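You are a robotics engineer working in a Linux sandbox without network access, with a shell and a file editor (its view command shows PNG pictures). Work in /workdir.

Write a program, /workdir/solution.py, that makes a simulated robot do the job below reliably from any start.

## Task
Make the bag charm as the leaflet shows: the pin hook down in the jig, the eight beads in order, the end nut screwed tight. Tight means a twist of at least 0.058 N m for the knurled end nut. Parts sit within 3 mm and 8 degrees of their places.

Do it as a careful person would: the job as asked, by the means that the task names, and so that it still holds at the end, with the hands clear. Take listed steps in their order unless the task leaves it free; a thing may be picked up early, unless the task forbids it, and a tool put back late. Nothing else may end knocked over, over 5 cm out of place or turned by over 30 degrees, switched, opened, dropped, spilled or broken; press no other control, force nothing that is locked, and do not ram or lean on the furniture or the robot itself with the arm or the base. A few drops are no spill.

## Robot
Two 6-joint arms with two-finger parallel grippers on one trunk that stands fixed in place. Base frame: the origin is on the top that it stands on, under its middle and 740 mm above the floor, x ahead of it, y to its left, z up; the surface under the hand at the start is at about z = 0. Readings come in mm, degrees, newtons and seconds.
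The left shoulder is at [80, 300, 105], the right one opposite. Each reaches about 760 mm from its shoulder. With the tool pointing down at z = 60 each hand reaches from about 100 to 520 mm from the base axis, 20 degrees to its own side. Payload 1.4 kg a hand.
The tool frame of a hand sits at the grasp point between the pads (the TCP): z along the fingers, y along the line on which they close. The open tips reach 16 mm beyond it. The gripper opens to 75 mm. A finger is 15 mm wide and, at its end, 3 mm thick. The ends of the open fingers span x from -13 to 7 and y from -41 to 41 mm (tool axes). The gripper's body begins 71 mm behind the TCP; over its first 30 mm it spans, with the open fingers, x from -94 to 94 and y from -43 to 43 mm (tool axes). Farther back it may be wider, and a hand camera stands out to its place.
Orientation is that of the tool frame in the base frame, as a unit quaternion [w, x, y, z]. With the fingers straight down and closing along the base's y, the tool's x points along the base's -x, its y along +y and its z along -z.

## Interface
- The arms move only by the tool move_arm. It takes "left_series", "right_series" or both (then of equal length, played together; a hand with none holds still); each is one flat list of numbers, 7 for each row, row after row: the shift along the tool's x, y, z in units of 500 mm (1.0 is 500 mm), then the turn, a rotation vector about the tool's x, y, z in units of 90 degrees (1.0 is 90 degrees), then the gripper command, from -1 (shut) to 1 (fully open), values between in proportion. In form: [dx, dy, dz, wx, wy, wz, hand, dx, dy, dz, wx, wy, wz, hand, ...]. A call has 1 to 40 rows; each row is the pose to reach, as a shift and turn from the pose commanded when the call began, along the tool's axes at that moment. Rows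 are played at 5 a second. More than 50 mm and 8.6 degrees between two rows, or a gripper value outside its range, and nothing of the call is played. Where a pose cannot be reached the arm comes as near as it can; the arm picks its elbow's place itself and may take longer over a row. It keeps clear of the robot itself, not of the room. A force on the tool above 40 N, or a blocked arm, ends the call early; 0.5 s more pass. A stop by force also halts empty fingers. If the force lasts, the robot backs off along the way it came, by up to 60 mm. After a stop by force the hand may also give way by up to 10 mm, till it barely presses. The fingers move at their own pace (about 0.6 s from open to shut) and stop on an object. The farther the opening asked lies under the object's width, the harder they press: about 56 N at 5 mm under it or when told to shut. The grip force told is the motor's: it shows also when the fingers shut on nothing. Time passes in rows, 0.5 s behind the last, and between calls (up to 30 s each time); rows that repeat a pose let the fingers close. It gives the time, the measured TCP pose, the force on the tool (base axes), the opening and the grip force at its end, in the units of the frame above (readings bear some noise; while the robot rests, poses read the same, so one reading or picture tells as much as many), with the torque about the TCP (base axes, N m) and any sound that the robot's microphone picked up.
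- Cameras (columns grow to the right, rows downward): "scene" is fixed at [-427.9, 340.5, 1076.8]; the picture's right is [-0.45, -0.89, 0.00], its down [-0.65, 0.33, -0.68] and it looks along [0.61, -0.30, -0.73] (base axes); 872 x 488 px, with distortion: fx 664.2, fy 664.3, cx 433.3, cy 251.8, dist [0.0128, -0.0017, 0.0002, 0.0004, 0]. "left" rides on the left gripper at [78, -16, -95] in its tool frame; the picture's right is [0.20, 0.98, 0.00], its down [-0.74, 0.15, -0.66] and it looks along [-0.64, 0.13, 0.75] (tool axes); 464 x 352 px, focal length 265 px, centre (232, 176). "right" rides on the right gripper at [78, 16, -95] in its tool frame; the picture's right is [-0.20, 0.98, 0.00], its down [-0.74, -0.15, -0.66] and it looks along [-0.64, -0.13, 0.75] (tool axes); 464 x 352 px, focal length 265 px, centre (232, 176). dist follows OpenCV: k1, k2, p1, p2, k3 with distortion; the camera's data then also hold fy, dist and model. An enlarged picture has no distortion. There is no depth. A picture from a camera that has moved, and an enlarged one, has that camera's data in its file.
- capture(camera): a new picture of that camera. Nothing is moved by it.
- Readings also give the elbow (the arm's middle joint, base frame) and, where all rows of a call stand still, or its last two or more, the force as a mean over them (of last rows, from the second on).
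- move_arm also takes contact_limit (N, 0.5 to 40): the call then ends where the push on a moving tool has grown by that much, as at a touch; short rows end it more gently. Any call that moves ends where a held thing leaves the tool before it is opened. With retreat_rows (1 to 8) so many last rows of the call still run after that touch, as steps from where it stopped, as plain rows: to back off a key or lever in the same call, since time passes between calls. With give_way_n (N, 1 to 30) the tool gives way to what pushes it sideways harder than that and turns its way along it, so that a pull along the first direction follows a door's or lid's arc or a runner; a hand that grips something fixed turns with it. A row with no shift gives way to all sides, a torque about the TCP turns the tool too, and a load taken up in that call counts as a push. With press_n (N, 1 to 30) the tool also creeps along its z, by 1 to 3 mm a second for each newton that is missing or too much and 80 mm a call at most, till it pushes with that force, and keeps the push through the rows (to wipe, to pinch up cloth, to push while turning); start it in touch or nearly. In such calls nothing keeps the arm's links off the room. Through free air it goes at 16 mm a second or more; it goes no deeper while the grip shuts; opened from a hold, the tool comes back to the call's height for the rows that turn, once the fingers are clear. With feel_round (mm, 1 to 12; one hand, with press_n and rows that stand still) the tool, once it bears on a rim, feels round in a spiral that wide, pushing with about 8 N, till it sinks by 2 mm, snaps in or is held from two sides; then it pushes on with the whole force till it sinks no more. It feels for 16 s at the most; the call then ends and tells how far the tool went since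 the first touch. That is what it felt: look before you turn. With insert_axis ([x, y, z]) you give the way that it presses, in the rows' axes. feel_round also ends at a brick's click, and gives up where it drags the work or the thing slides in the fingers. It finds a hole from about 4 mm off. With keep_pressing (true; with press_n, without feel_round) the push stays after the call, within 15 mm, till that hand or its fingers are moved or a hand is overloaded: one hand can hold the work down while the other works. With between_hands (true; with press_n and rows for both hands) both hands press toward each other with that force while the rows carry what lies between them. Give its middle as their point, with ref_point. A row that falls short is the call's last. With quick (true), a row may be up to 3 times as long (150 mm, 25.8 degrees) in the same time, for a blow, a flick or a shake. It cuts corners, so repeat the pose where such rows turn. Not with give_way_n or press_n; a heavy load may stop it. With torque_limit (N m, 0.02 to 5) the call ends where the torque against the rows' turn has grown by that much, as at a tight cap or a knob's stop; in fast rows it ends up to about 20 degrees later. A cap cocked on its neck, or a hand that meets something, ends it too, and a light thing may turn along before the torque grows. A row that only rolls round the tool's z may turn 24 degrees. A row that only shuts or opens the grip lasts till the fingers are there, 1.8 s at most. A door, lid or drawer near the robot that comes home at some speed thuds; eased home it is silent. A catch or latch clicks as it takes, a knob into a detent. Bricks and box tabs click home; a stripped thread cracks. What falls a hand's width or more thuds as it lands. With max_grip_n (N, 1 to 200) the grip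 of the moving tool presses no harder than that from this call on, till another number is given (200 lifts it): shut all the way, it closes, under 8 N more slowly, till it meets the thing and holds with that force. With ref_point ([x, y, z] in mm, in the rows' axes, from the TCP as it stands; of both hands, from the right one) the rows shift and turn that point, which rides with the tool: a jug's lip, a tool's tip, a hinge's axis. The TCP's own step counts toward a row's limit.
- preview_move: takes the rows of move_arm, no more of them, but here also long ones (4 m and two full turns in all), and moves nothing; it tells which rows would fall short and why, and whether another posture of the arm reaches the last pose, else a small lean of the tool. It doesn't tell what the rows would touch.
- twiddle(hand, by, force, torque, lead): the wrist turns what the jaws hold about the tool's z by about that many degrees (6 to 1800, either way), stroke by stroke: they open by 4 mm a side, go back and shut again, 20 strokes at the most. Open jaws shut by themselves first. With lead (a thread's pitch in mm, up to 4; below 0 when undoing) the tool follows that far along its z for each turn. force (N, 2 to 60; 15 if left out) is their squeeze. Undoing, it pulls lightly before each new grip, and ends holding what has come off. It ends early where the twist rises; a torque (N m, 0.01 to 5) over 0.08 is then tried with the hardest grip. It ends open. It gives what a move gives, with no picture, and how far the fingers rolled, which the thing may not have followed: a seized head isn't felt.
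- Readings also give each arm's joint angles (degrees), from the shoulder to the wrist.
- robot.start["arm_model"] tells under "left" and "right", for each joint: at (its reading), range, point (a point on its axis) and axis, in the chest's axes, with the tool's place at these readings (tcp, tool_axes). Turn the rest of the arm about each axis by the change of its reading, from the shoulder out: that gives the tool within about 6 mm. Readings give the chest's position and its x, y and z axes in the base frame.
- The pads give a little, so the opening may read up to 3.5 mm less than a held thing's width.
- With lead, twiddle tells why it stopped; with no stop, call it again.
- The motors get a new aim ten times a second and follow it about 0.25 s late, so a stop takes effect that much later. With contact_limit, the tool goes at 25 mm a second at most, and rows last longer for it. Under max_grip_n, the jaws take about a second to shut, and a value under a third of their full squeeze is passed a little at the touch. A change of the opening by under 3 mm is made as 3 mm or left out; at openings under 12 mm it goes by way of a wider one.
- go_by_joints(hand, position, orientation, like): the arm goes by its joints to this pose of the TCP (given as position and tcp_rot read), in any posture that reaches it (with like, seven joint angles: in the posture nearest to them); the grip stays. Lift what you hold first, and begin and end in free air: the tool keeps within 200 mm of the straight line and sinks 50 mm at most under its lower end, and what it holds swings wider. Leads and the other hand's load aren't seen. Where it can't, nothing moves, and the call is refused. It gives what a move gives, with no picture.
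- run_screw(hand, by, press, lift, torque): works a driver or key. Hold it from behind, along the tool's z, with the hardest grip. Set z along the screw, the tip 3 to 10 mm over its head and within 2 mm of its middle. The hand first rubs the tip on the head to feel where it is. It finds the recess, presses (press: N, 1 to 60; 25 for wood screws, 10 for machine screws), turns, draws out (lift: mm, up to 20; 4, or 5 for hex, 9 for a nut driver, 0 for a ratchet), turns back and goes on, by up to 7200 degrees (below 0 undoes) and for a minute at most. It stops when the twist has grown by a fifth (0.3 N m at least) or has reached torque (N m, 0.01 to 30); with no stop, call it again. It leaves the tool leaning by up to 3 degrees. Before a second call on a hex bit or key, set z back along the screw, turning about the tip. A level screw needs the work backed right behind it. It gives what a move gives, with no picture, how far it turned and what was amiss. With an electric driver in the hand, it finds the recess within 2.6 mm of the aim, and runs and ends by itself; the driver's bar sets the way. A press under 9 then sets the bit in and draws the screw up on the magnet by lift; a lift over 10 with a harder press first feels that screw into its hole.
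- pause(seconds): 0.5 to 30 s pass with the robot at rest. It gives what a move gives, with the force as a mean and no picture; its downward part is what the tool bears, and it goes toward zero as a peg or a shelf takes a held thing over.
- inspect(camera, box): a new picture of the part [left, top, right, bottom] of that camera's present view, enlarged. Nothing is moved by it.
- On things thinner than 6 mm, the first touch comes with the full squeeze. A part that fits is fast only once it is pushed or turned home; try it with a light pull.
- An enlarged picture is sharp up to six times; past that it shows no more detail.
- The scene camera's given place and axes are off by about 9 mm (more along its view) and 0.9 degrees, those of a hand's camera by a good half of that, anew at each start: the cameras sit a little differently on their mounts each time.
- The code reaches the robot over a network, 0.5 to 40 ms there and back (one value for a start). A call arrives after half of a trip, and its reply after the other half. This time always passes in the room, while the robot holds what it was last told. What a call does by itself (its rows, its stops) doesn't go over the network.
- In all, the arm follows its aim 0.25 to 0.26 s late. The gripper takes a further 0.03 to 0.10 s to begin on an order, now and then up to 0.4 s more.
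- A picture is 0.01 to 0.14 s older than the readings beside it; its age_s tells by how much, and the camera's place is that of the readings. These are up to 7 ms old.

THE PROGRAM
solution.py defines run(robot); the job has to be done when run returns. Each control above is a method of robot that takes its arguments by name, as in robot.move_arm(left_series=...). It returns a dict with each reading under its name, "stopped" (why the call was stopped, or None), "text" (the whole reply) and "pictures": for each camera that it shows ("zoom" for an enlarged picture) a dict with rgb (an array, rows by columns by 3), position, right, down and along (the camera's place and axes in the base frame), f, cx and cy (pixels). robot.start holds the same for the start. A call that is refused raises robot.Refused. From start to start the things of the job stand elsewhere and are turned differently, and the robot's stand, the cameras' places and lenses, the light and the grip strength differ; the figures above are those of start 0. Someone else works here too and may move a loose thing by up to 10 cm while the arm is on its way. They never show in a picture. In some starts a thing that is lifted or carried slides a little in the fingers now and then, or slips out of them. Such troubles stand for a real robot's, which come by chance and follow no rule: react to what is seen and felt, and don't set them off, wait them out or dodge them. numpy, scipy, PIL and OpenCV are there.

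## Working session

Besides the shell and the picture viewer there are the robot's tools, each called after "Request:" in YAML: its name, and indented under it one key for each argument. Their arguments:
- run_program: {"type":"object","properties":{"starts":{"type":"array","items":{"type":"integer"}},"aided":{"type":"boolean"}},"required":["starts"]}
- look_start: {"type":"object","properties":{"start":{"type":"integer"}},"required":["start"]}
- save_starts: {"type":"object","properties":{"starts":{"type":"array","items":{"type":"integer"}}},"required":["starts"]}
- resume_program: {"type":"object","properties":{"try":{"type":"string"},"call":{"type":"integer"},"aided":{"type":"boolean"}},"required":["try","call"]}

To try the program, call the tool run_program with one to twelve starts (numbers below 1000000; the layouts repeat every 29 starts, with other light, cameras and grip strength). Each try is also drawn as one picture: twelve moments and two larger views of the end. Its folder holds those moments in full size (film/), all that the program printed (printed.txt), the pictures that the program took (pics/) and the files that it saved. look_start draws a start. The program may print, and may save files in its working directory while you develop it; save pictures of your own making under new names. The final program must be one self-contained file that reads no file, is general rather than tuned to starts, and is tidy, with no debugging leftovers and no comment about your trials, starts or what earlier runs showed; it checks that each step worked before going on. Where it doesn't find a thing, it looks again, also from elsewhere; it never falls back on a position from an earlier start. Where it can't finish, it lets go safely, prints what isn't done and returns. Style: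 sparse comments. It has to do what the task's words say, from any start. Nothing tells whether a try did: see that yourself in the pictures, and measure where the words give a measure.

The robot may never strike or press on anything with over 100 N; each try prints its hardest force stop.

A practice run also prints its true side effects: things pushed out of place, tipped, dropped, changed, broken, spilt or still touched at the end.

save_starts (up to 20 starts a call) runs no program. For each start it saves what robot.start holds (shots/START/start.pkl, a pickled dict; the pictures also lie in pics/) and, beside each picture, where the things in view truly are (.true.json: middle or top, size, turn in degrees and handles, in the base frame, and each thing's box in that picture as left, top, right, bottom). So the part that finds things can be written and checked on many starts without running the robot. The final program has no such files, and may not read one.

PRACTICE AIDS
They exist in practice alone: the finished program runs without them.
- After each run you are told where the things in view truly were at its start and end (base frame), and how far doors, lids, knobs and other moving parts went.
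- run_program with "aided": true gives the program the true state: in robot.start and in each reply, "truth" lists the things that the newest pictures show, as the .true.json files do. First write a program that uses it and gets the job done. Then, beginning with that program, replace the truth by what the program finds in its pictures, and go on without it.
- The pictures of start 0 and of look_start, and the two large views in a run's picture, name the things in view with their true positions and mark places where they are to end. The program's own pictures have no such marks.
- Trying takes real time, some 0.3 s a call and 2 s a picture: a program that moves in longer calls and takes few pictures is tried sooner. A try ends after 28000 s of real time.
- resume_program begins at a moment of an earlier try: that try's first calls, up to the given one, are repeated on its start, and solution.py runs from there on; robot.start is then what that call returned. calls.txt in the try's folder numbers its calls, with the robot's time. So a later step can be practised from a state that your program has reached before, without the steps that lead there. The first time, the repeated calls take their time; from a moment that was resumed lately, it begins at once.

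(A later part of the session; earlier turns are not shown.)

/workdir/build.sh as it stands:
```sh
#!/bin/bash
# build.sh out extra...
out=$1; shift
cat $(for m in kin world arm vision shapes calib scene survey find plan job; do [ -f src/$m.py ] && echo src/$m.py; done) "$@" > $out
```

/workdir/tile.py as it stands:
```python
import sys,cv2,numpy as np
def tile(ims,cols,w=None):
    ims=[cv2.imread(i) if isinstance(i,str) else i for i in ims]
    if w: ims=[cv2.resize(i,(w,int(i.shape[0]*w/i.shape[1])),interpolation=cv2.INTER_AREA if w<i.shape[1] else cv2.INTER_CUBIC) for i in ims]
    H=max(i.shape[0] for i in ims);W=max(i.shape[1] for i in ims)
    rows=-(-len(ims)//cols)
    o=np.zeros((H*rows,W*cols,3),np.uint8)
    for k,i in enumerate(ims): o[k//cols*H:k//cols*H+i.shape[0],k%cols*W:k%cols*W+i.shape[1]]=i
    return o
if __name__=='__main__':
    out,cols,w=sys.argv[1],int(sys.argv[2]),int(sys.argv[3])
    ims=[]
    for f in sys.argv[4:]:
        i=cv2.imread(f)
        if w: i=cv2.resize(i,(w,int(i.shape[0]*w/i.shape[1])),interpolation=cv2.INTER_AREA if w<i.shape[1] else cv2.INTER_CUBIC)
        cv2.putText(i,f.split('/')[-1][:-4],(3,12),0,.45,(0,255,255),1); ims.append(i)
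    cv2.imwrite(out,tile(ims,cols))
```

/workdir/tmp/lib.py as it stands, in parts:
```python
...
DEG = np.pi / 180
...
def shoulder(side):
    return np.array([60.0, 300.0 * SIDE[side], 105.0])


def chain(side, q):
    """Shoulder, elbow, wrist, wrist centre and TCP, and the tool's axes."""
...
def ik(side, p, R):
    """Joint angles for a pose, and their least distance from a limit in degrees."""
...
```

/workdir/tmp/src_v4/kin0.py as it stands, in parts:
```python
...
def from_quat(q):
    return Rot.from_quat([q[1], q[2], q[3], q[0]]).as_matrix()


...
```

```bash
cd /workdir && cat src/plan.py && cat tmp/sum.sh && grep -n "stand_pin" runs/028_start8/out.txt | head
```

```text
# ---------------------------------------------------------------- planning

LIFT, RETREAT = 50.0, 40.0


class Grasp:
    """How an arm holds a part: the part's place and axes in the tool's axes."""

    def __init__(self, arm, part, p, R, width, opening):
        self.arm, self.part, self.p, self.R = arm, part, p, R
        self.width, self.opening, self.home = width, opening, None

    def tool(self, p, R):
        """The tool's pose that gives the part this pose."""
        R = R @ self.R.T
        return p - R @ self.p, R

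    def held(self):
        p, R = self.arm.pose
        return p + R @ self.p, R @ self.R

    def holds(self):
        return max(self.width - 4.5, 0.8) < self.arm.opening < self.width + 2.5

    def note(self, p, R):
        """Takes this as the part's present pose."""
        place, axes = self.arm.pose
        self.p, self.R = (p - place) @ axes, axes.T @ R
        spheres = self.part.spheres()
        self.arm.load = np.c_[self.p + spheres[:, :3] @ self.R.T, spheres[:, 3]]

    def bring(self, p, R, **options):
        self.arm.go(*self.tool(p, R), **options)


def ways_to_take(part, anyhow):
    """Tool axes in the part's axes, the point on its axis to grip and the width there.

    Taken anyhow, it may be held by its ends, or by a hand that is rolled to reach far.
    """
    kind, tilts = part.kind, np.arange(-180, 180, 5) * DEG
    if kind is PIN:
        around, tilt, station = grid(np.arange(0, 360, 10) * DEG, tilts, [36.0, 50, 65, 80, 95])
        return orient(around, tilt), station, np.full(len(tilt), kind.width)
    axes = orient(*grid(np.arange(0, 360, 90 if kind.square else 10) * DEG, tilts))
    if anyhow and not kind.square:
        heading, tilt, roll = grid(*[np.arange(*span) * DEG for span in ((-90, 90, 7.5), (47.5, 56, 1.25), (-30, 31, 5))])
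        axes = np.r_[axes, part.R.T @ orient(heading, tilt) @ spin(2, roll)]
    by_ends = np.reshape([spin(0, s * np.pi / 2) @ orient(0.0, tilts) for s in (-1, 1) if anyhow], (-1, 3, 3))
    widths = np.r_[np.full(len(axes), kind.width), np.full(len(by_ends), kind.height)]
    return np.r_[axes, by_ends], np.zeros(len(widths)), widths


def lift_from(arm, p):
    """The way up from a place; at arm's length it slants inward, beside the arm's foot outward."""
    outward = (p - shoulder(arm.side)) * [1, 1, 0]
    return LIFT * UP + unit(outward) * np.interp(norm(outward), [70, 130, 610, 810], [20, 0, 0, -100])[..., None]


def grasps(bench, arm, part, anyhow, without):
    """The ways in which the arm can take the part where it lies, with their merits."""
    axes, station, width = ways_to_take(part, anyhow)
    way, depth = grid(np.flatnonzero((part.R @ axes)[:, 2, 2] < (-0.56 if anyhow else -0.67)), [9.0, 11, 12.5, 14, 14.8])
    R = part.R @ axes[way]
    point = np.c_[np.where(R[:, 2, 0] > 0.3, -1.5, np.interp(depth, [9, 15], [-1.5, 1.5])), 0 * depth, depth]
    hold = point - station[way, None] * axes[way, 2]
    p = part.p - np.einsum("nij,nj->ni", R, hold)
    up = lift_from(arm, p)
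    q, room = arm.reach(np.array([p, p - 15 * R[..., 2], p - LIFT * R[..., 2], p + 0.3 * up, p + up]), R)
    room, gap, play = room.min(0), np.zeros(len(p)), np.zeros(len(p))
    without = [part, bench.other(arm), *without]
    deepest = np.full(len(axes), np.inf)
    for size, deep in itertools.product(np.unique(width), np.unique(depth)):
        test = np.flatnonzero((room > 4) & (width[way] == size) & (depth == deep) & (deepest[way] > deep - 2.2))
        for slack in (5.0, 9.0, 16.0):
            found = bench.clearance(arm, q[0, test], size + slack + 3, without)
            test, found = test[found > 1], found[found > 1]
            clear = bench.clearance(arm, q[1:, test], size + slack + 3, without).min(0) > 2
            test = test[clear]
            gap[test], play[test] = found[clear], slack
        deepest[way[test]] = np.minimum(deepest[way[test]], deep)
    merit = (0.2 * np.minimum(gap, 4) + 0.08 * play + 0.03 * np.minimum(room, 25) - 0.25 * np.maximum(depth - 10, 0)
             - 0.01 * station[way] - 2 * np.abs(R[:, 2, 1]))
    merit[play > 0] += 0.08 * np.minimum(leeway(arm, q[0, play > 0]), 15)
    return [(merit[i], Grasp(arm, part, hold[i], axes[way[i]].T, width[way[i]], width[way[i]] + play[i]))
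            for i in np.flatnonzero(play > 0)]


def placing(bench, grasp, axes, places, need, merit=0.0):
    """The best of these axes for taking the part down through the places, the first `need` at least.

    Gives its merit, the axes, the first place and the last clear one; or None.
    A part that is already held gets by with less room.
    """
    arm = grasp.arm
    least_room, least_gap = (1.5, -0.5) if len(arm.load) else (5, 1.5)
    places = np.broadcast_to(places, (len(axes),) + np.shape(places)[-2:])
    p, R = grasp.tool(places, axes[:, None])
    q, room = arm.reach(p, R)
    room = np.minimum.accumulate(np.minimum(room, arm.reach(p[:, -1:] - RETREAT * R[..., 2], R)[1] + 3), 1)
    merit = merit + 0.03 * np.minimum(room[:, need - 1], 25) + 0.2 * np.minimum(room[:, need - 1] - 5, 0)
    merit += bench.whim(len(merit))
    rows = np.flatnonzero((room[:, need - 1] > least_room) & (merit > -5))
    rows = rows[np.argsort(-merit[rows])[:24]]
    gap = np.minimum.accumulate(bench.clearance(arm, q[rows], grasp.width + 10, [grasp.part, bench.other(arm)]), 1)
    count = np.maximum(np.sum((gap > 1.5) & (room[rows] > 5), 1), need)
    options = [(merit[i] + 0.005 * norm(places[i, n - 1] - places[i, 0]) + 0.1 * min(clear, 5),
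                axes[i], places[i, 0], places[i, n - 1])
               for i, n, clear in zip(rows, count, gap[:, need - 1]) if clear > least_gap]
    return max(options, key=lambda option: option[0], default=None)


def permitted(grasp):
    """Whether the robot's guard lets the hand go in, with a little to spare, and lift the part."""
    arm, (p, R) = grasp.arm, grasp.tool(*grasp.part.pose)
    nearest = min((foot for foot, _, _ in POSTS), key=lambda foot: norm(foot - p))
    steps = np.array([-LIFT * R[:, 2], -15 * R[:, 2], 2.5 * unit(nearest - p), lift_from(arm, p)])
    return arm.may_pass(arm.reach(p + steps, R)[0], grasp.opening)


def plan(bench, part, goal, anyhow=False, without=()):
    """The best grasp from which goal(grasp) finds a placing, or None."""
    best = {}
    for arm in bench.arms.values():
        for merit, grasp in sorted(grasps(bench, arm, part, anyhow, without), key=lambda option: -option[0]):
            pose = np.r_[grasp.R[:, 2], grasp.R[:, 0], grasp.p @ grasp.R[:, 2] // 15] if part.kind is PIN else grasp.R[:, 2]
            key = arm, tuple(np.round(pose, 2))
            if key not in best and (not bench.daring or permitted(grasp)):
                best[key] = merit, grasp
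    leaning = {arm: 3 * bench.whim() for arm in bench.arms.values()}
    options = [(merit + found[0] + leaning[grasp.arm], grasp)
               for merit, grasp in best.values() for found in [goal(grasp)] if found]
    return max(options, key=lambda option: option[0], default=(0, None))[1]


def into_jig(bench):
    centre, R = bench.jig
    places = centre + (JIG_TOP + np.array([[50], [35], [15], [0]])) * UP
    return lambda grasp: placing(bench, grasp, R @ spin(2, [0, np.pi]), places, 4)


def slant_merit(grasp):
    return -1.5 * np.abs(grasp.R[0, 2] * np.sign(grasp.R[2, 2]) - 0.45)


def onto_pin(bench, kind, seat):
    """The goal of a bead whose middle is to come to this height on the pin."""
    axes = bench.jig[1] @ spin(2, np.arange(0, 360, 90 if kind.square else 10) * DEG)
    axes = np.r_[axes, axes @ spin(0, np.pi)]
    heights = np.arange(seat, PIN_TIP + kind.height / 2 + 32, 6.0)[::-1]
    need = np.sum(heights > PIN_TIP - kind.height / 2 - 10)
    places = bench.pin.p + heights[:, None] * bench.pin.R[:, 2]
    return lambda grasp: placing(bench, grasp, axes, places, need, slant_merit(grasp))


def clear_turns(bench, grasp, place):
    """The longest clockwise row of yaws that a part held upright can take at a place and above it."""
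    arm, yaws = grasp.arm, np.arange(0, -720, -5) * DEG
    p, R = grasp.tool(place + np.array([[[0]], [[15]], [[32]]]) * UP, spin(2, yaws[:72]))
    q, room = arm.reach(p, R)
    good = (room > 5).all(0) & (arm.reach(p[0] - 25 * R[..., 2], R)[1] > 2)
    if good.any():
        good[good] = bench.clearance(arm, q[:, good], grasp.opening, [grasp.part, bench.pin, bench.other(arm)]).min(0) > 1.5
    rows = ndimage.label(np.tile(good, 2))[0]
    yaws = yaws[rows == np.bincount(rows, rows > 0).argmax()] if good.any() else yaws[:0]
    return yaws[max(0, len(yaws) - 29) // 2:][:29]


def onto_thread(bench, place):
    """The goal of the nut: over the pin, with room to turn it clockwise."""
    def goal(grasp):
        yaws = clear_turns(bench, grasp, place)
        return (len(yaws) / 20 + slant_merit(grasp), spin(2, yaws[1]), place + 30 * UP, place) if len(yaws) > 8 else None
    return goal


def crown_grasp(bench, part, place):
    """A grasp of the charm's top at a place that leaves room to turn, and its yaws."""
    options = [Grasp(arm, part, 13.3 * UP, orient(0.0, tilt * DEG).T, part.kind.width, 26.0)
               for tilt in (30, 25, 35, 40) for arm in bench.arms.values()]
    options = [(grasp, clear_turns(bench, grasp, place)) for grasp in options]
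    grasp, yaws = max(options, key=lambda option: min(len(option[1]), 22))
    if len(yaws) < 9:
        raise Trouble("there is no room at the top of the charm")
    return grasp, yaws


def free_spot(bench, arm, part):
    inward, radius = grid(np.arange(-40, 100, 5) * DEG, np.arange(220, 400, 20.0))
    spots = shoulder(arm.side) * [1, 1, 0] + radius[:, None] * (spin(2, -SIDE[arm.side] * inward) @ X)
    radii = np.arange(0, 130 if part.kind is PIN else 80, 12)
    heights = bench.distance(spots[:, None, None] + np.array([ring(r, 24, 24) for r in radii]), [part]).min(2)
    return spots[np.argmax(np.cumprod(heights > 22, 1).sum(1) - norm(spots - bench.jig[0]) / 200)]


def handy_way(bench, arm, spot, part):
    """The direction in which a part lies best at a spot: away from the arm, or for the pin one that lets it reach the jig."""
    outward = unit((spot - shoulder(arm.side)) * [1, 1, 0])
    for angle in (90, -90, 125, -125, 0, 180) if part.kind is PIN else ():
        way = spin(2, -SIDE[arm.side] * angle * DEG) @ outward
        if plan(bench, Pin(lying_pin(spot + 4.5 * UP, way, np.pi / 2)), into_jig(bench), without=[part]):
            return way, 1.0
    return outward, 0.2 if part.kind is PIN else 1.0


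def onto_table(bench, part):
    """The goal of a part that is put down in a free place, upright or lying so that it can be taken well."""
    spots = {arm: free_spot(bench, arm, part) for arm in bench.arms.values()}
    ways = {arm: handy_way(bench, arm, spot, part) for arm, spot in spots.items()}
    heading, tilt = grid(np.arange(0, 360, 15) * DEG, np.arange(-45, 46, 5) * DEG)
    kind, is_pin = part.kind, part.kind is PIN

    def goal(grasp):
        axes, (way, worth) = orient(heading, tilt) @ grasp.R, ways[grasp.arm]
        if 0.1 < abs(grasp.R[1, 2]) < 0.9 and not is_pin:
            axes = np.r_[axes, spin(2, np.unique(heading)) @ part.R]
        axis = axes[..., 2]
        slant, along = np.arccos(np.clip(axis[:, 2], -1, 1)) / DEG, unit(axis[:, :2]) @ way[:2]
        if kind.name not in ("nut", "pin"):
            slant, along = np.minimum(slant, 180 - slant), np.abs(along)
        merit = np.select([slant < (0 if is_pin else 16), np.abs(slant - 90) < (3 if is_pin else 31), slant > 170],
                          [4 - slant / 10, 2 * worth * along - np.abs(slant - 90) / 20, -9.0 if is_pin else -3.0], -9.0)
        low = np.full(len(axes), 7.5) if is_pin else -(axes[:, 2] @ kind.shape.points.T).min(1)
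        places = spots[grasp.arm] - 60 * is_pin * axis[:, None] + (low[:, None] + [LIFT, 20, 6, 3.5, 1.5])[..., None] * UP
        found = placing(bench, grasp, axes, places, 5, merit)
        return placing(bench, grasp, axes, places, 3, merit) if found is None and len(grasp.arm.load) else found
    return goal


def back_home(grasp):
    """The goal of a part that goes back with the hand to where that took it."""
    p, R = grasp.home
    place = p + R @ grasp.p
    return 0.0, R @ grasp.R, place + lift_from(grasp.arm, p), place + UP
#!/bin/bash
for d in /workdir/runs/$1_start*; do echo "== ${d##*/}"; grep -h "MISHAP\|BUG\|TRUTH.*purple\|CUBE\|END rss\|TEXT" $d/out.txt | grep -v "torque grew" | cut -c1-${2:-170} | head -${3:-24}; done
11: 275 c170 STEP stand_pin
38: 354 c201 MISHAP stand_pin the arm did not get to a pose
```

```bash
cd /workdir && sed -n 8,62p runs/028_start8/out.txt | cut -c1-330; tail -5 runs/028_start8/out.txt | cut -c1-300; ls runs/028_start8; cat runs/028_start8/printed.txt
```

```text
 274 c169 jig [180.56 -99.06   0.01] 90.36378212116485 rest [ 330.18 -303.52   -0.01] teal@[107.  34.  10.] z[0. 0. 1.] teal@[ 251.8 -152.5   10. ] z[0. 0. 1.] purple@[ 90.6 -43.1   8.4] z[0. 0. 1.] orange@[  91.2 -158.2   11.5] z[0. 0. 1.] pink@[ 236.7 -288.8   19. ] z[0. 0. 1.] green@[234.4 146.8  18.4] z[0. 0. 1.] white@[388.
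 275 c170 TRUTH 
 275 c170 checkpoint take_stock0
 275 c170 STEP stand_pin
 291 c174   examine_pin([ 330.18 -303.52   21.49] [-0.01  1.   -0.  ]) -> True
 291 c174  find_pin() -> None
 304 c174  plan(pin@[ 329.9 -240.3   21.5] z[ 0.01 -1.    0.  ]) -> grasp(right hp[29.7  0.  27. ] axis[-0.87  0.   -0.5 ] open19)
 311 c176   refit(pin@[ 329.9 -240.3   21.5] z[ 0.01 -1.    0.  ] (v147)) -> None
 313 c179       go right [ 327.6 -288.4   43.2] err [0.5 0.4 0.2] F [-1.3, 0.0, 0.9] open 19.4
 314 c180   refit(pin@[ 328.5 -241.7   21.7] z[ 0.01 -1.   -0.  ] (v147,v148)) -> None
 315 c182       go right [ 328.7 -280.    29.4] err [-0.2 -0.2 -0.6] F [-1.1, 1.3, 1.2] open 19.4
 317 c183       shut right 25 -> 2.4
 319 c184  take(grasp(right hp[29.7  0.  27. ] axis[-0.87  0.   -0.5 ] open19)) -> None
 327 c185  carry(grasp(right hp[29.6 -1.  26.8] axis[-0.87 -0.   -0.5 ] open19)) -> (arr,[180.56 -99.06  33.51])
 331 c188       go right [ 178.2 -107.1  105.5] err [0.3 0.3 0.6] F [-0.8, 0.5, 0.9] open 2.4
 332 c189    spot_held(v149 grasp(right hp[29.6 -1.  26.8] axis[-0.87 -0.   -0.5 ] open19) (([180.76 -98.64  67.12],arr)) True) -> fit([180.1 -97.4  69.5] z[-0.01 -0.04  1.  ] s0.50 e23 sh0.27)
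 337 c191    spot_held(v150 grasp(right hp[29.6 -1.  26.8] axis[-0.87 -0.   -0.5 ] open19) (([180.11 -97.44  69.54],arr),([180.76 -98.64  67.12],arr)) True) -> fit([179.5 -97.8  69.5] z[-0.02 -0.03  1.  ] s0.51 e36 sh0.36)
 338 c191   measure(grasp(right hp[29.6 -1.  26.8] axis[-0.87 -0.   -0.5 ] open19) [180.56 -99.06  51.51] 36 (,([180.56 -99.06  33.51],arr))) -> ([179.86 -98.2   69.42],arr)
 340 c193       go right [ 179.3 -106.4  103.5] err [ 0.3 -0.2  0.1] F [-0.5, 0.1, 0.8] open 2.4
 341 c194    spot_held(v151 grasp(right hp[27.4  0.  25.9] axis[-0.85  0.   -0.53] open19) (([180.94 -99.25  66.59],arr)) True) -> fit([181.3 -98.   66.8] z[-0.   -0.01  1.  ] s0.58 e33 sh0.27)
 342 c195    spot_held(v152 grasp(right hp[27.4  0.  25.9] axis[-0.85  0.   -0.53] open19) (([181.25 -98.01  66.79],arr),([180.94 -99.25  66.59],arr)) True) -> fit([181.6 -99.9  66.4] z[-0.02  0.01  1.  ] s0.50 e34 sh0.36)
 343 c195   measure(grasp(right hp[27.4  0.  25.9] axis[-0.85  0.   -0.53] open19) [180.56 -99.06  51.51] 36 (,([180.56 -99.06  33.51],arr))) -> ([180.99 -99.01  66.82],arr)
 343 c195  align(grasp(right hp[29.6 -1.  26.8] axis[-0.87 -0.   -0.5 ] open19) [180.56 -99.06  66.51] arr [180.56 -99.06  51.51] 36 (,([180.56 -99.06  33.51],arr))) -> arr
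 345 c196       go right [ 179.2 -106.8   92.2] err [ 0.2 -0.2  0.5] F [0.6, 0.8, 1.9] open 2.4
 348 c197       go right [ 179.2 -106.8   85.2] err [0.2 0.2 0. ] F [0.3, -0.3, 1.4] open 2.4
 350 c198       go right [ 179.2 -106.8   78.2] err [-0.3  0.5  0.2] F [0.3, -0.6, 0.7] open 2.4
 352 c199       go right [ 179.2 -106.8   69.7] err [0.3 0.2 0. ] F [-1.2, -2.5, 5.3] open 2.4
 352 c199  lower(grasp(right hp[27.1 -0.  26. ] axis[-0.85  0.   -0.53] open19) arr arr) -> True
 354 c201    TEXT move_arm right hand out of reach, approached as far as the arm can: row 4 (row 4: the arm would meet the robot's body; short by 9.0 mm and 0.0 degrees)
 354 c201      AT [('left', [6.1, 145.4, 169.1], [0.274, 0.46, 0.828, -0.169]), ('right', [172.9, -128.6, 84.4], [0.375, -0.547, 0.675, 0.323])]
 354 c201 MISHAP stand_pin the arm did not get to a pose
 354 c201 STEP traced
 355 c203    TEXT move_arm right hand out of reach, approached as far as the arm can: row 1 (row 1: the arm would meet the robot's body; short by 3.0 mm and 0.0 degrees)
 355 c203      AT [('left', [6.1, 145.4, 169.1], [0.274, 0.46, 0.828, -0.169]), ('right', [172.4, -128.9, 85.9], [0.38, -0.547, 0.673, 0.322])]
 355 c203   let_go() TROUBLE the arm did not get to a pose
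 355 c203  recover() TROUBLE the arm did not get to a pose
 355 c203 MISHAP traced the arm did not get to a pose
 355 c203 STEP traced
 356 c204    TEXT move_arm right hand out of reach, approached as far as the arm can: row 1 (row 1: the arm would meet the robot's body; short by 4.0 mm and 0.0 degrees)
 356 c204      AT [('left', [6.1, 145.4, 169.1], [0.274, 0.46, 0.828, -0.169]), ('right', [172.4, -128.9, 85.9], [0.379, -0.548, 0.672, 0.322])]
 356 c204   let_go() TROUBLE the arm did not get to a pose
 356 c204  recover() TROUBLE the arm did not get to a pose
 356 c204 MISHAP traced the arm did not get to a pose
 356 c204 STEP traced
 357 c205    TEXT move_arm right hand out of reach, approached as far as the arm can: row 1 (row 1: the arm would meet the robot's body; short by 4.0 mm and 0.0 degrees)
 357 c205      AT [('left', [6.1, 145.4, 169.1], [0.274, 0.46, 0.828, -0.169]), ('right', [172.4, -128.9, 85.9], [0.379, -0.548, 0.672, 0.322])]
 357 c205   let_go() TROUBLE the arm did not get to a pose
 357 c205  recover() TROUBLE the arm did not get to a pose
 357 c205 MISHAP traced the arm did not get to a pose
 357 c205 STEP traced
 357 c206    TEXT move_arm right hand out of reach, approached as far as the arm can: row 1 (row 1: the arm would meet the robot's body; short by 4.0 mm and 0.0 degrees)
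 357 c206      AT [('left', [6.1, 145.4, 169.1], [0.274, 0.46, 0.828, -0.169]), ('right', [172.3, -128.9, 85.8], [0.379, -0.548, 0.672, 0.322])]
 357 c206   let_go() TROUBLE the arm did not get to a pose
 357 c206  recover() TROUBLE the arm did not get to a pose
 357 c206 MISHAP traced the arm did not get to a pose
 363 c214      AT [('left', [6.1, 145.4, 169.1], [0.274, 0.46, 0.828, -0.169]), ('right', [172.3, -128.9, 85.7], [0.38, -0.547, 0.673, 0.322])]
 363 c214  let_go() TROUBLE the arm did not get to a pose
 367 c215  park(left) -> None
 372 c216  park(right) -> None
 372 c216 END rss 344.424 cpu 75.862492488
calls.txt
film
film.png
log.pkl
out.txt
pics
printed.txt
solution.py
A hand could not be drawn back: the arm did not get to a pose
A hand could not be drawn back: the arm did not get to a pose
Not done: the gold bead, the teal bead, the white bead, the orange bead, the white bead, the purple bead, the teal bead, the gold bead, setting the nut on, screwing the nut tight (the arm did not get to a pose).
```

```bash
cd /workdir && for s in 11 15 19; do echo "== $s"; grep -n -B3 -A6 "out of reach" runs/028_start$s/out.txt | cut -c1-300 | head -48; done
```

```text
== 11
9- 256 c145 TRUTH 
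10- 256 c145 checkpoint take_stock0
11- 256 c145 STEP stand_pin
12: 282 c146    TEXT move_arm left hand out of reach, approached as far as the arm can: row 38 (row 38: the arm can't take that pose from this posture; short by 14.0 mm and 2.0 degrees)
13- 282 c146      AT [('left', [157.5, 164.8, 580.9], [0.708, 0.605, 0.356, -0.077]), ('right', [433.2, -138.9, 115.4], [-0.092, 0.765, -0.637, -0.04])]
14- 282 c146   examine_pin([553.88 115.31  21.51] [-0.98  0.19 -0.  ]) TROUBLE the arm did not get to a pose
15- 282 c146  find_pin() TROUBLE the arm did not get to a pose
16- 282 c146 MISHAP stand_pin the arm did not get to a pose
17- 282 c146 STEP traced
18- 282 c146   let_go() -> None
19: 290 c147    TEXT move_arm left hand out of reach, approached as far as the arm can: row 5 (row 5: joint 4 at its end (1 is at the shoulder); short by 8.0 mm and 3.0 degrees)
20- 290 c147      AT [('left', [102.4, 127.1, 503.7], [0.565, 0.769, 0.23, -0.192]), ('right', [433.1, -138.9, 115.3], [-0.092, 0.765, -0.637, -0.04])]
21- 290 c147   park(left) TROUBLE the arm did not get to a pose
22- 290 c147  recover() TROUBLE the arm did not get to a pose
23- 290 c147 MISHAP traced the arm did not get to a pose
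24- 290 c147 STEP traced
25- 290 c147   let_go() -> None
== 15
226- 656 c387 TRUTH charm [280 150  93] y90 t0
227- 656 c387 checkpoint thread6
228- 656 c387 STEP thread purple
229: 686 c388    TEXT move_arm left hand out of reach, approached as far as the arm can: row 29 (row 29: joint 6 at its end (1 is at the shoulder); short by 10.0 mm and 4.0 degrees)
230- 686 c388      AT [('left', [216.0, 258.4, 586.8], [-0.524, 0.453, -0.38, 0.614]), ('right', [271.1, 117.9, 154.3], [0.282, -0.498, 0.802, 0.173])]
231- 686 c388  examine(purple@[487.7 240.7   8.5] z[0. 0. 1.]) TROUBLE the arm did not get to a pose
232- 686 c388 MISHAP thread the arm did not get to a pose
233- 686 c388 STEP traced
234- 686 c388   let_go() -> None
235: 689 c389    TEXT move_arm left hand out of reach, approached as far as the arm can: row 11 (row 11: joint 4 at its end (1 is at the shoulder); short by 24.0 mm and 7.0 degrees)
236- 689 c389      AT [('left', [182.6, 287.5, 338.8], [0.402, -0.479, 0.765, -0.152]), ('right', [271.0, 117.9, 154.3], [0.282, -0.498, 0.802, 0.173])]
237- 689 c389   park(left) TROUBLE the arm did not get to a pose
238- 689 c389  recover() TROUBLE the arm did not get to a pose
239- 689 c389 MISHAP traced the arm did not get to a pose
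240- 689 c389 STEP traced
241- 689 c389   let_go() -> None
== 19
310- 884 c523   refit(gold@[  94.5 -177.9    4.5] z[0. 0. 1.] (v280)) -> None
311- 886 c526       go left [  97.1 -166.1   29.7] err [ 0.5 -0.2 -1.3] F [0.4, 1.1, 0.4] open 33.5
312- 886 c527   refit(gold@[  91.8 -181.1    4.5] z[0. 0. 1.] (v280,v281)) -> None
313: 887 c528    TEXT move_arm left hand out of reach, approached as far as the arm can: row 2 (row 2: the arm would meet the robot's body; short by 4.0 mm and 0.0 degrees)
314- 887 c528      AT [('left', [95.0, -176.0, 29.3], [0.191, 0.782, 0.54, -0.245]), ('right', [151.4, -458.8, 189.7], [0.104, 0.479, 0.868, -0.083])]
315- 887 c528  take(grasp(left hp[ 1.4  0.  14.8] axis[-0.57  0.   -0.82] open34)) TROUBLE the arm did not get to a pose
316- 887 c528 MISHAP thread the arm did not get to a pose
317- 887 c528 STEP traced
318- 888 c529   let_go() -> None
319- 893 c530   park(left) -> None
```

```bash
cd /workdir && ./build.sh tmp/lib.py && cd tmp && cat ds.py | head -60 && cat > t30.py <<'E'
from lib import *
np.set_printoptions(precision=1,suppress=True,linewidth=200)
for p,qq in [([157.5,164.8,580.9],[0.708,0.605,0.356,-0.077]),([102.4,127.1,503.7],[0.565,0.769,0.23,-0.192]),([216.0,258.4,586.8],[-0.524,0.453,-0.38,0.614]),([182.6,287.5,338.8],[0.402,-0.479,0.765,-0.152])]:
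    R=Rotation.from_quat(qq[1:]+qq[:1]).as_matrix()
    q,room=ik('left',np.array(p),R)
    pts,_=chain('left',q)
    print(q/DEG,room,pts[3]-shoulder('left'),pts[4])
E
python t30.py; grep -n "14[5-7]" ../runs/028_start11/calls.txt | head -5 | cut -c1-200
```

```text
import sys,pickle,json,time,types,glob;sys.path.insert(0,'/workdir');sys.path.insert(0,'/workdir/tmp')
from tile import tile
from lib import *
import lib
np.set_printoptions(precision=2,suppress=True,linewidth=200)
RUNS={int(r.split('start')[1]):r for r in glob.glob('/workdir/runs/00[78]_start*')}
NAME={'gold':'gold','teal':'teal','white':'white','large':'orange','purple':'purple','knurled':'nut','pink':'pink','green':'green','black':'black'}
def things(s):
    T=[]
    for c in ('scene','left','right'):
        for t in json.load(open(f'/workdir/shots/{s%29}/pics/000_{c}.true.json'))['things']:
            if not any(u['name']==t['name'] and u['centre']==t['centre'] for u in T): T.append(t)
    return T
def truth(s):
    T=things(s)
    return [(NAME[t['name'].split()[0]],np.array(t['centre']),t['tilt'],t['yaw']) for t in T if t['name'].split()[0] in NAME]
def load(s):
    D=pickle.load(open(RUNS[s]+'/log.pkl','rb'))
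    b=Bench(types.SimpleNamespace(start=D['start'])); cams={c.side:c for c in b.cameras}; V=[]
    for e in D['log']:
        if e['tag']=='survey': b.note_table(cams[e['side']],cv2.imdecode(e['png'],1))
    for e in D['log']:
        v=View.__new__(View); v.camera=cams[e['side']]; v.table=np.median(b.tables[e['side']],0); v.rgb=cv2.imdecode(e['png'],1); v.f=e['f']; v.centre=e['centre']; v.size=np.array(v.rgb.shape[1::-1]); v.joints=e['joints']; v.fields={}
        v.hands=[]
        for arm,(c,r) in zip(b.arms.values(),e['arms']):
            op=e.get('opening',75); H=hand_spheres(arm.side,op)[:,:3]; C=c[:len(H)]
            R=Rotation.align_vectors(C-C.mean(0),H-H.mean(0))[0].as_matrix(); p=C.mean(0)-R@H.mean(0)
            v.hands.append((arm,v.joints if arm is v.camera else ik(arm.side,p,R)[0],op))
        v.update(); v.e=e; v.tag=e['tag']; V.append(v)
    b.leaflet,_=find_leaflet([V[0]]); b.leaflet_doubt=30
    return b,V
def draw(v,shape,pose,im=None,col=(0,255,0),k=1):
    if im is None: im=cv2.resize(v.rgb[...,::-1],None,fx=k,fy=k,interpolation=cv2.INTER_CUBIC)
    for u in seen_edges(v,shape,pose)[1]*k: im[int(u[1]):int(u[1])+1+(k>1),int(u[0]):int(u[0])+1+(k>1)]=col
    return im
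def crop(im,uv,r,w=200):
    return cv2.resize(cv2.getRectSubPix(im,(int(2*r),int(2*r)),(float(uv[0]),float(uv[1]))),(w,w),interpolation=cv2.INTER_CUBIC)
def rough(s):
    b,V=load(s)
    b.tips=[t for t in [fingertip(v,v.e['s']) for v in V if v.tag=='finger' and v.e['s']] if t]
    blobs=[(v,k,uv) for v in V if v.tag in('tile','survey') for k,uv,_ in colour_blobs(v,b.hidden(v))]
    beads=calibrate_roughly(b.cameras,blobs,b.tips)
    for v in V: v.update()
    return b,V,beads
def fine(b,V,beads,use_truth=None,dist=False):
    S=[]
    for v in V:
        if v.tag not in('blob','tile'): continue
        for k,m in beads:
            p=m.state[:3]
            if not v.inside(v.project(p),14*v.f/v.depth(p)): continue
            poses=[(p,spin(2,a*DEG)) for a in (np.arange(0,90,10) if k.name in('purple','green') else [0])]
            f=search(v,k.shape,poses,6,[20,20,20,.01,.01,1] if v.tag=='blob' else [5,5,5,.01,.01,1],count=2)
            if f is None or f.score<.35: continue
            s=Sighting(v,m,v.project(f.p),.5,distance=norm(f.p-v.eye) if dist and v.tag=='blob' else None); s.view=v; s.fit=f; s.kind=k; S.append(s)
    for k,m in beads: m.level=rest_level(k,m.state[2]-2); m.doubt=.5
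    adjust(b.cameras,S,b.tips)
    for v in V: v.update()
    return S
def cal(s):
[ 144.8   -6.6   40.9  236.7  -30.5 -127.2] -148.71871148490055 [ -3.2   2.2 499.8] [157.5 164.8 580.9]
[-58.4 -21.4  42.   89.3  32.1  65.5] -1.2837490936264544 [ 12.2 -19.8 471. ] [102.4 127.1 503.7]
[147.3 -30.7  91.6 229.8  31.5  91.6] -141.8066416008212 [ -0.7   0.5 424.7] [216.  258.4 586.8]
[ -2.4 -45.8  87.5  88.2 -10.7 -61.6] -0.1937328798194784 [  5.6  -0.2 359.3] [182.6 287.5 338.8]
145:145 124.8 s capture
146:146 143.2 s move_arm
147:147 148.8 s move_arm
1072:1072 1451.1 s move_arm
1073:1073 1452.2 s move_arm
```

```bash
cd /workdir && sed -n 26,75p runs/028_start11/out.txt | cut -c1-250
```

```text
 292 c148   park(left) -> None
 296 c149   park(right) -> None
 296 c149  recover() -> None
 297 c150 TRUTH 
 297 c150 checkpoint traced0
 297 c150 STEP stand_pin
 310 c154   examine_pin([553.88 115.31  21.51] [-0.98  0.19 -0.  ]) -> True
 310 c154  find_pin() -> None
 313 c154  plan(pin@[492.  128.   21.5] z[ 0.98 -0.18  0.  ]) -> None
 316 c154    plan(pin@[339.1 236.    4.5] z[-0.42 -0.91  0.  ]) -> grasp(left hp[32.3  0.  26.3] axis[-0.94  0.   -0.34] open19)
 316 c154   handy_way(left [313.77 181.67   0.  ] pin@[492.  128.   21.5] z[ 0.98 -0.18  0.  ]) -> ([-0.42 -0.91  0.  ],1.00)
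 319 c154    plan(pin@[ 424.9 -296.6    4.5] z[-0.17  0.98  0.  ]) -> grasp(right hp[32.3  0.  26.3] axis[-0.94  0.   -0.34] open19)
 319 c154   handy_way(right [ 414.53 -237.49    0.  ] pin@[492.  128.   21.5] z[ 0.98 -0.18  0.  ]) -> ([-0.17  0.98  0.  ],1.00)
 329 c154   plan(pin@[492.  128.   21.5] z[ 0.98 -0.18  0.  ]) -> grasp(left hp[ 55.8   0.  -21.5] axis[-0.87  0.    0.5 ] open19)
 343 c156    refit(pin@[492.  128.   21.5] z[ 0.98 -0.18  0.  ] (v123)) -> None
 346 c159       go left [545.8 122.8  43.2] err [ 0.1 -0.2  0.1] F [-0.8, 1.4, -1.1] open 19.1
 347 c160    refit(pin@[493.8 126.6  22.1] z[ 0.98 -0.19 -0.01] (v123,v124)) -> None
 350 c163       go left [550.5 115.5  30.1] err [ 1.  -0.4 -0.1] F [-3.0, 0.6, 1.0] open 19.1
 351 c164       shut left 25 -> 2.3
 354 c165   take(grasp(left hp[ 55.8   0.  -21.5] axis[-0.87  0.    0.5 ] open19)) -> None
 357 c166    carry(grasp(left hp[ 56.7   0.4 -22. ] axis[-0.87  0.    0.5 ] open19)) -> (arr,[298.12 239.59   9.04])
 361 c168    STRAYED left 8.9 mm 2.4 deg rows 2 [-17.16  -2.55 133.62  32.14  26.54  50.96] [-16.58  -1.61 133.33  33.29  25.3   53.56]
 361 c168       go left [313.3 181.4  18.4] err [ 1.  -1.5  1.8] F [-1.5, 0.6, 11.8] open 2.3
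 362 c169    STRAYED left 8.3 mm 1.7 deg rows 2 [-17.58  -2.38 133.66  32.15  25.88  50.88] [-16.58  -1.61 133.33  33.29  25.3   53.56]
 363 c170   put_down(grasp(left hp[ 56.7   0.4 -22. ] axis[-0.87  0.    0.5 ] open19)) -> None
 363 c170  restage(pin@[492.  128.   21.5] z[ 0.98 -0.18  0.  ]) -> None
 374 c174   examine_pin([313.77 181.67   9.  ] [ 0.26 -0.97 -0.  ]) -> True
 374 c174  find_pin() -> None
 375 c174  plan(pin@[297.2 235.1   6. ] z[ 0.37 -0.93 -0.03]) -> grasp(right hp[-28.1   0.   35.4] axis[ 0.82  0.   -0.57] open19)
 377 c175   park(left [ 1.    0.77  1.07  0.79 -0.49 -0.85]) -> None
 382 c177   refit(pin@[297.2 235.1   6. ] z[ 0.37 -0.93 -0.03] (v127)) TROUBLE the pin part is not where it was
 382 c177  take(grasp(right hp[-28.1   0.   35.4] axis[ 0.82  0.   -0.57] open19)) TROUBLE the pin part is not where it was
 382 c177 MISHAP stand_pin the pin part is not where it was
 382 c177 STEP traced
 385 c180   let_go() -> None
 386 c181   park(left) -> None
 390 c182   park(right) -> None
 390 c182  recover() -> None
 391 c183 TRUTH 
 391 c183 checkpoint traced0
 391 c183 STEP stand_pin
 412 c191   examine_pin([319.36 179.33   4.03] [ 0.37 -0.93 -0.  ]) -> False
 434 c201   examine_pin([320.  172.5   4. ] [-0.37  0.93  0.  ]) -> True
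 434 c201  find_pin() -> None
 436 c201  plan(pin@[298.5 237.1   6. ] z[ 0.41 -0.91 -0.03]) -> grasp(right hp[-26.2   0.   37.9] axis[ 0.77  0.   -0.64] open19)
 438 c202   park(left [ 0.96  0.76  1.13  0.72 -0.59 -0.91]) -> None
 443 c204   refit(pin@[298.5 237.1   6. ] z[ 0.41 -0.91 -0.03] (v137)) TROUBLE the pin part is not where it was
 443 c204  take(grasp(right hp[-26.2   0.   37.9] axis[ 0.77  0.   -0.64] open19)) TROUBLE the pin part is not where it was
 443 c204 MISHAP stand_pin the pin part is not where it was
 443 c204 STEP traced
```

```bash
cd /workdir && for s in 11 15 19 26; do echo "== $s"; awk '/STEP screw/{f=1} f' runs/028_start$s/out.txt | grep "MEAN\|nut_gap\|TRUTH" | awk '/nut_gap/{printf "g%s ", $NF} /MEAN/{printf "[%s] ", $4} /TRUTH/{print; }' | cut -c1-1200; awk '/STEP screw/{f=1} f' runs/028_start$s/out.txt | grep TWIST | tail -12 | awk '{printf "%s %s %s | ", $7,$8,$9}'; echo; done
```

```text
== 11
g3.77 [0.06] g3.59 [0.06] g3.38 [0.04] g3.23 [0.05] g2.58 [0.07] g2.54 [0.06] g2.35 [0.09] g2.17 [0.04] g2.03 [0.05] g1.81 [0.08] g1.60 [0.06] g1.35 [0.06] g1.46 [0.05] g1.30 [0.05] g1.10 [0.04] g0.53 [0.05] g0.82 [0.03] g0.61 [0.03] g0.06 [0.10] g0.19 [0.07] g0.05 [0.20] g-0.15 [0.14] g0.09 [0.11] g-0.02 [0.08] g0.16 [0.19] g0.21 [0.22] g0.02 [0.20] g0.04 2434 c1060 TRUTH charm [350 -20  93] y-1 t0 | purple [350 -19 133] y-30 t0 | knurled [349 -20 178] y75 t0
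c-1 p-21 k-135 | c-1 p-21 k116 | c-1 p-27 k7 | c-1 p-28 k-102 | c0 p-27 k153 | c-2 p-29 k150 | c-1 p-29 k150 | c-1 p-29 k149 | c0 p-28 k80 | c-1 p-30 k76 | c-1 p-30 k75 | c-1 p-30 k75 | 
== 15
g3.30 [0.04] g3.20 [0.04] g3.00 [0.09] g2.81 [0.08] g2.33 [0.09] g2.07 [0.07] g1.97 [0.07] g1.73 [0.02] g1.59 [0.03] g1.39 [0.06] g1.19 [0.03] g0.95 [0.03] g0.93 [0.04] g0.79 [-0.02] g0.58 [0.03] g0.24 [0.05] g0.26 [0.04] g0.06 [0.01] g-0.21 [0.05] g-0.23 [0.16] g-0.16 [0.18] g-0.19 [0.19] g-0.31 1740 c776 TRUTH charm [280 151  93] y88 t1 | purple [281 152 133] y-95 t1 | knurled [280 153 178] y-180 t1
c88 p-89 k84 | c88 p-90 k-26 | c88 p-90 k-135 | c89 p-91 k116 | c89 p-92 k7 | c88 p-92 k-103 | c89 p-92 k148 | c89 p-92 k38 | c88 p-94 k-72 | c88 p-94 k-155 | c88 p-94 k-177 | c88 p-95 k-180 | 
== 19
g3.49 [0.07] g3.35 [0.05] g3.17 [0.07] g3.12 [0.08] g2.66 [0.02] g2.45 [0.06] g2.20 [0.06] g2.10 [0.04] g1.78 [0.03] g1.69 [0.06] g1.48 [0.11] g1.36 [0.04] g1.20 [0.03] g0.96 [0.02] g0.78 [0.04] g0.66 [0.00] g0.44 [0.03] g0.27 [0.04] g0.17 [0.02] g-0.03 [0.12] g-0.01 [0.20] g-0.04 [0.18] g-0.10 [0.14] g-0.06 1831 c800 TRUTH charm [280 101  93] y-92 t0 | purple [280 101 133] y175 t0 | knurled [280 101 178] y160 t0
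c-92 p178 k-63 | c-91 p178 k-168 | c-92 p177 k87 | c-92 p177 k-18 | c-92 p177 k-122 | c-92 p176 k133 | c-92 p176 k28 | c-92 p175 k-77 | c-92 p175 k-172 | c-92 p175 k165 | c-92 p175 k161 | c-92 p175 k160 | 
== 26
g3.89 [0.06] g3.67 [0.07] g3.51 [0.02] g3.06 [0.06] g2.79 [0.00] g2.65 [0.04] g2.54 [0.07] g2.38 [0.05] g2.18 [0.05] g2.01 [-0.03] g1.78 [0.01] g1.68 [0.07] g1.54 [0.05] g1.28 [0.03] g1.12 [0.01] g0.85 [0.05] g0.76 [0.04] g0.68 [0.04] g0.48 [0.03] g0.28 [0.14] g0.22 [0.21] g0.32 [0.14] g0.22 [0.15] g0.17 1710 c715 TRUTH charm [280   0  93] y88 t0 | purple [280   0 133] y-93 t0 | knurled [280   0 178] y145 t0
c88 k-69  | c88 k-174  | c88 k81  | c88 k-23  | c88 k-128  | c88 k128  | c88 k23  | c88 k-83  | c88 k-174  | c88 k160  | c89 k146  | c88 k145  | 
```

```bash
cd /workdir && sed -n 75,135p runs/028_start11/out.txt | cut -c1-200 | grep -v "park\|STEP traced\|let_go\|TRUTH\|checkpoint\|recover" ; python tmp/show.py 028_11 125-128 135-137
```

```text
 449 c207 STEP stand_pin
 458 c211   examine_pin([323.31 182.57   4.14] [ 0.41 -0.91 -0.  ]) -> True
 458 c211  find_pin() -> None
 460 c211  plan(pin@[295.3 237.2   6. ] z[ 0.42 -0.91 -0.03]) -> grasp(left hp[45.5  0.  31.9] axis[-0.94  0.   -0.34] open19)
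 464 c213   refit(pin@[295.3 237.2   6. ] z[ 0.42 -0.91 -0.03] (v140)) TROUBLE the pin part is not where it was
 464 c213  take(grasp(left hp[45.5  0.  31.9] axis[-0.94  0.   -0.34] open19)) TROUBLE the pin part is not where it was
 464 c213 MISHAP stand_pin the pin part is not where it was
 467 c216 STEP stand_pin
 487 c224   examine_pin([320.58 182.83   4.04] [ 0.42 -0.91 -0.  ]) -> True
 487 c224  find_pin() -> None
 489 c224  plan(pin@[295.8 238.    6. ] z[ 0.32 -0.95 -0.03]) -> grasp(right hp[-29.8   0.   32.8] axis[ 0.87  0.   -0.5 ] open19)
 497 c227   refit(pin@[295.8 238.    6. ] z[ 0.32 -0.95 -0.03] (v145)) -> None
 499 c230       go right [307.9 193.3  32.6] err [-0.6 -1.6 -2.1] F [5.2, 8.3, 1.2] open 18.6
 499 c231   refit(pin@[292.2 240.5   6.2] z[ 0.31 -0.95 -0.  ] (v145,v146)) TROUBLE the pin part is not where it was
 499 c231  take(grasp(right hp[-29.8   0.   32.8] axis[ 0.87  0.   -0.5 ] open19)) TROUBLE the pin part is not where it was
 499 c231 MISHAP stand_pin the pin part is not where it was
 506 c234 STEP stand_pin
 528 c242   examine_pin([310.83 183.48   6.02] [ 0.31 -0.95 -0.  ]) -> False
 563 c256   examine_pin([185.   67.5   4. ] [1. 0. 0.]) -> False
 573 c260   examine_pin([322.5 172.5   4. ] [-0.37  0.93  0.  ]) -> True
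 573 c260  find_pin() -> None
 575 c260  plan(pin@[295.7 238.    6. ] z[ 0.37 -0.93 -0.03]) -> grasp(left hp[31.1  0.  30. ] axis[-0.91  0.   -0.42] open19)
 578 c262   refit(pin@[295.7 238.    6. ] z[ 0.37 -0.93 -0.03] (v160)) -> None
 579 c264       go left [307.2 192.7  32. ] err [-0.4 -0.3 -0.2] F [0.5, 0.0, -1.1] open 19.4
 580 c265   refit(pin@[292.6 238.6   5.9] z[ 0.35 -0.94 -0.03] (v160,v161)) -> None
 582 c268       go left [305.9 199.6  18.6] err [-0.3 -0.2  1.4] F [4.3, -10.0, 11.9] open 19.4
 585 c269       shut left 25 -> 2.3
 586 c270  take(grasp(left hp[31.1  0.  30. ] axis[-0.91  0.   -0.42] open19)) -> None
 592 c271  carry(grasp(left hp[27.2  2.4 29.9] axis[-0.9  -0.01 -0.44] open19)) -> (arr,[352.19 -17.38  33.53])
 595 c274       go left [345.3  -3.9 104.1] err [1.1 0.  0.4] F [0.3, -0.7, -0.5] open 2.3
 595 c275    spot_held(v162 grasp(left hp[27.2  2.4 29.9] axis[-0.9  -0.01 -0.44] open19) (([353.37 -17.56  66.98],arr)) True) -> fit([352.4 -17.8  62.2] z[-0.05  0.11  0.99] s0.46 e27 sh0.36)
 600 c277    spot_held(v163 grasp(left hp[27.2  2.4 29.9] axis[-0.9  -0.01 -0.44] open19) (([352.42 -17.8   62.2 ],arr),([353.37 -17.56  66.98],arr)) True) -> fit([350.9 -15.9  62.5] z[-0.04  0.11  0.
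 601 c277   measure(grasp(left hp[27.2  2.4 29.9] axis[-0.9  -0.01 -0.44] open19) [352.19 -17.38  51.53] 36 (,([352.19 -17.38  33.53],arr))) -> ([351.22 -15.39  62.32],arr)
 604 c279   carry(grasp(left hp[32.6  1.1 29.4] axis[-0.84 -0.01 -0.54] open19)) -> (arr,[352.19 -17.38  33.53])
 607 c282       go left [351.7 -10.5 109.9] err [-0.2 -0.7 -0.1] F [-0.5, 0.4, -0.7] open 2.3
 608 c283    spot_held(v164 grasp(left hp[32.6  1.1 29.4] axis[-0.84 -0.01 -0.54] open19) (([351.98 -18.14  66.4 ],arr)) True) -> fit([352.9 -20.2  66.6] z[-0.01 -0.    1.  ] s0.56 e47 sh0.38)
 608 c284    spot_held(v165 grasp(left hp[32.6  1.1 29.4] axis[-0.84 -0.01 -0.54] open19) (([352.88 -20.22  66.58],arr),([351.98 -18.14  66.4 ],arr)) True) -> fit([353.  -17.3  66.5] z[ 0.   -0.01  1.
 609 c284   measure(grasp(left hp[32.6  1.1 29.4] axis[-0.84 -0.01 -0.54] open19) [352.19 -17.38  51.53] 36 (,([352.19 -17.38  33.53],arr))) -> ([352.43 -18.19  66.8 ],arr)
 610 c285       go left [351.5 -10.1 109.5] err [ 0.2 -0.1  0. ] F [-4.1, 0.3, -2.3] open 2.3
```

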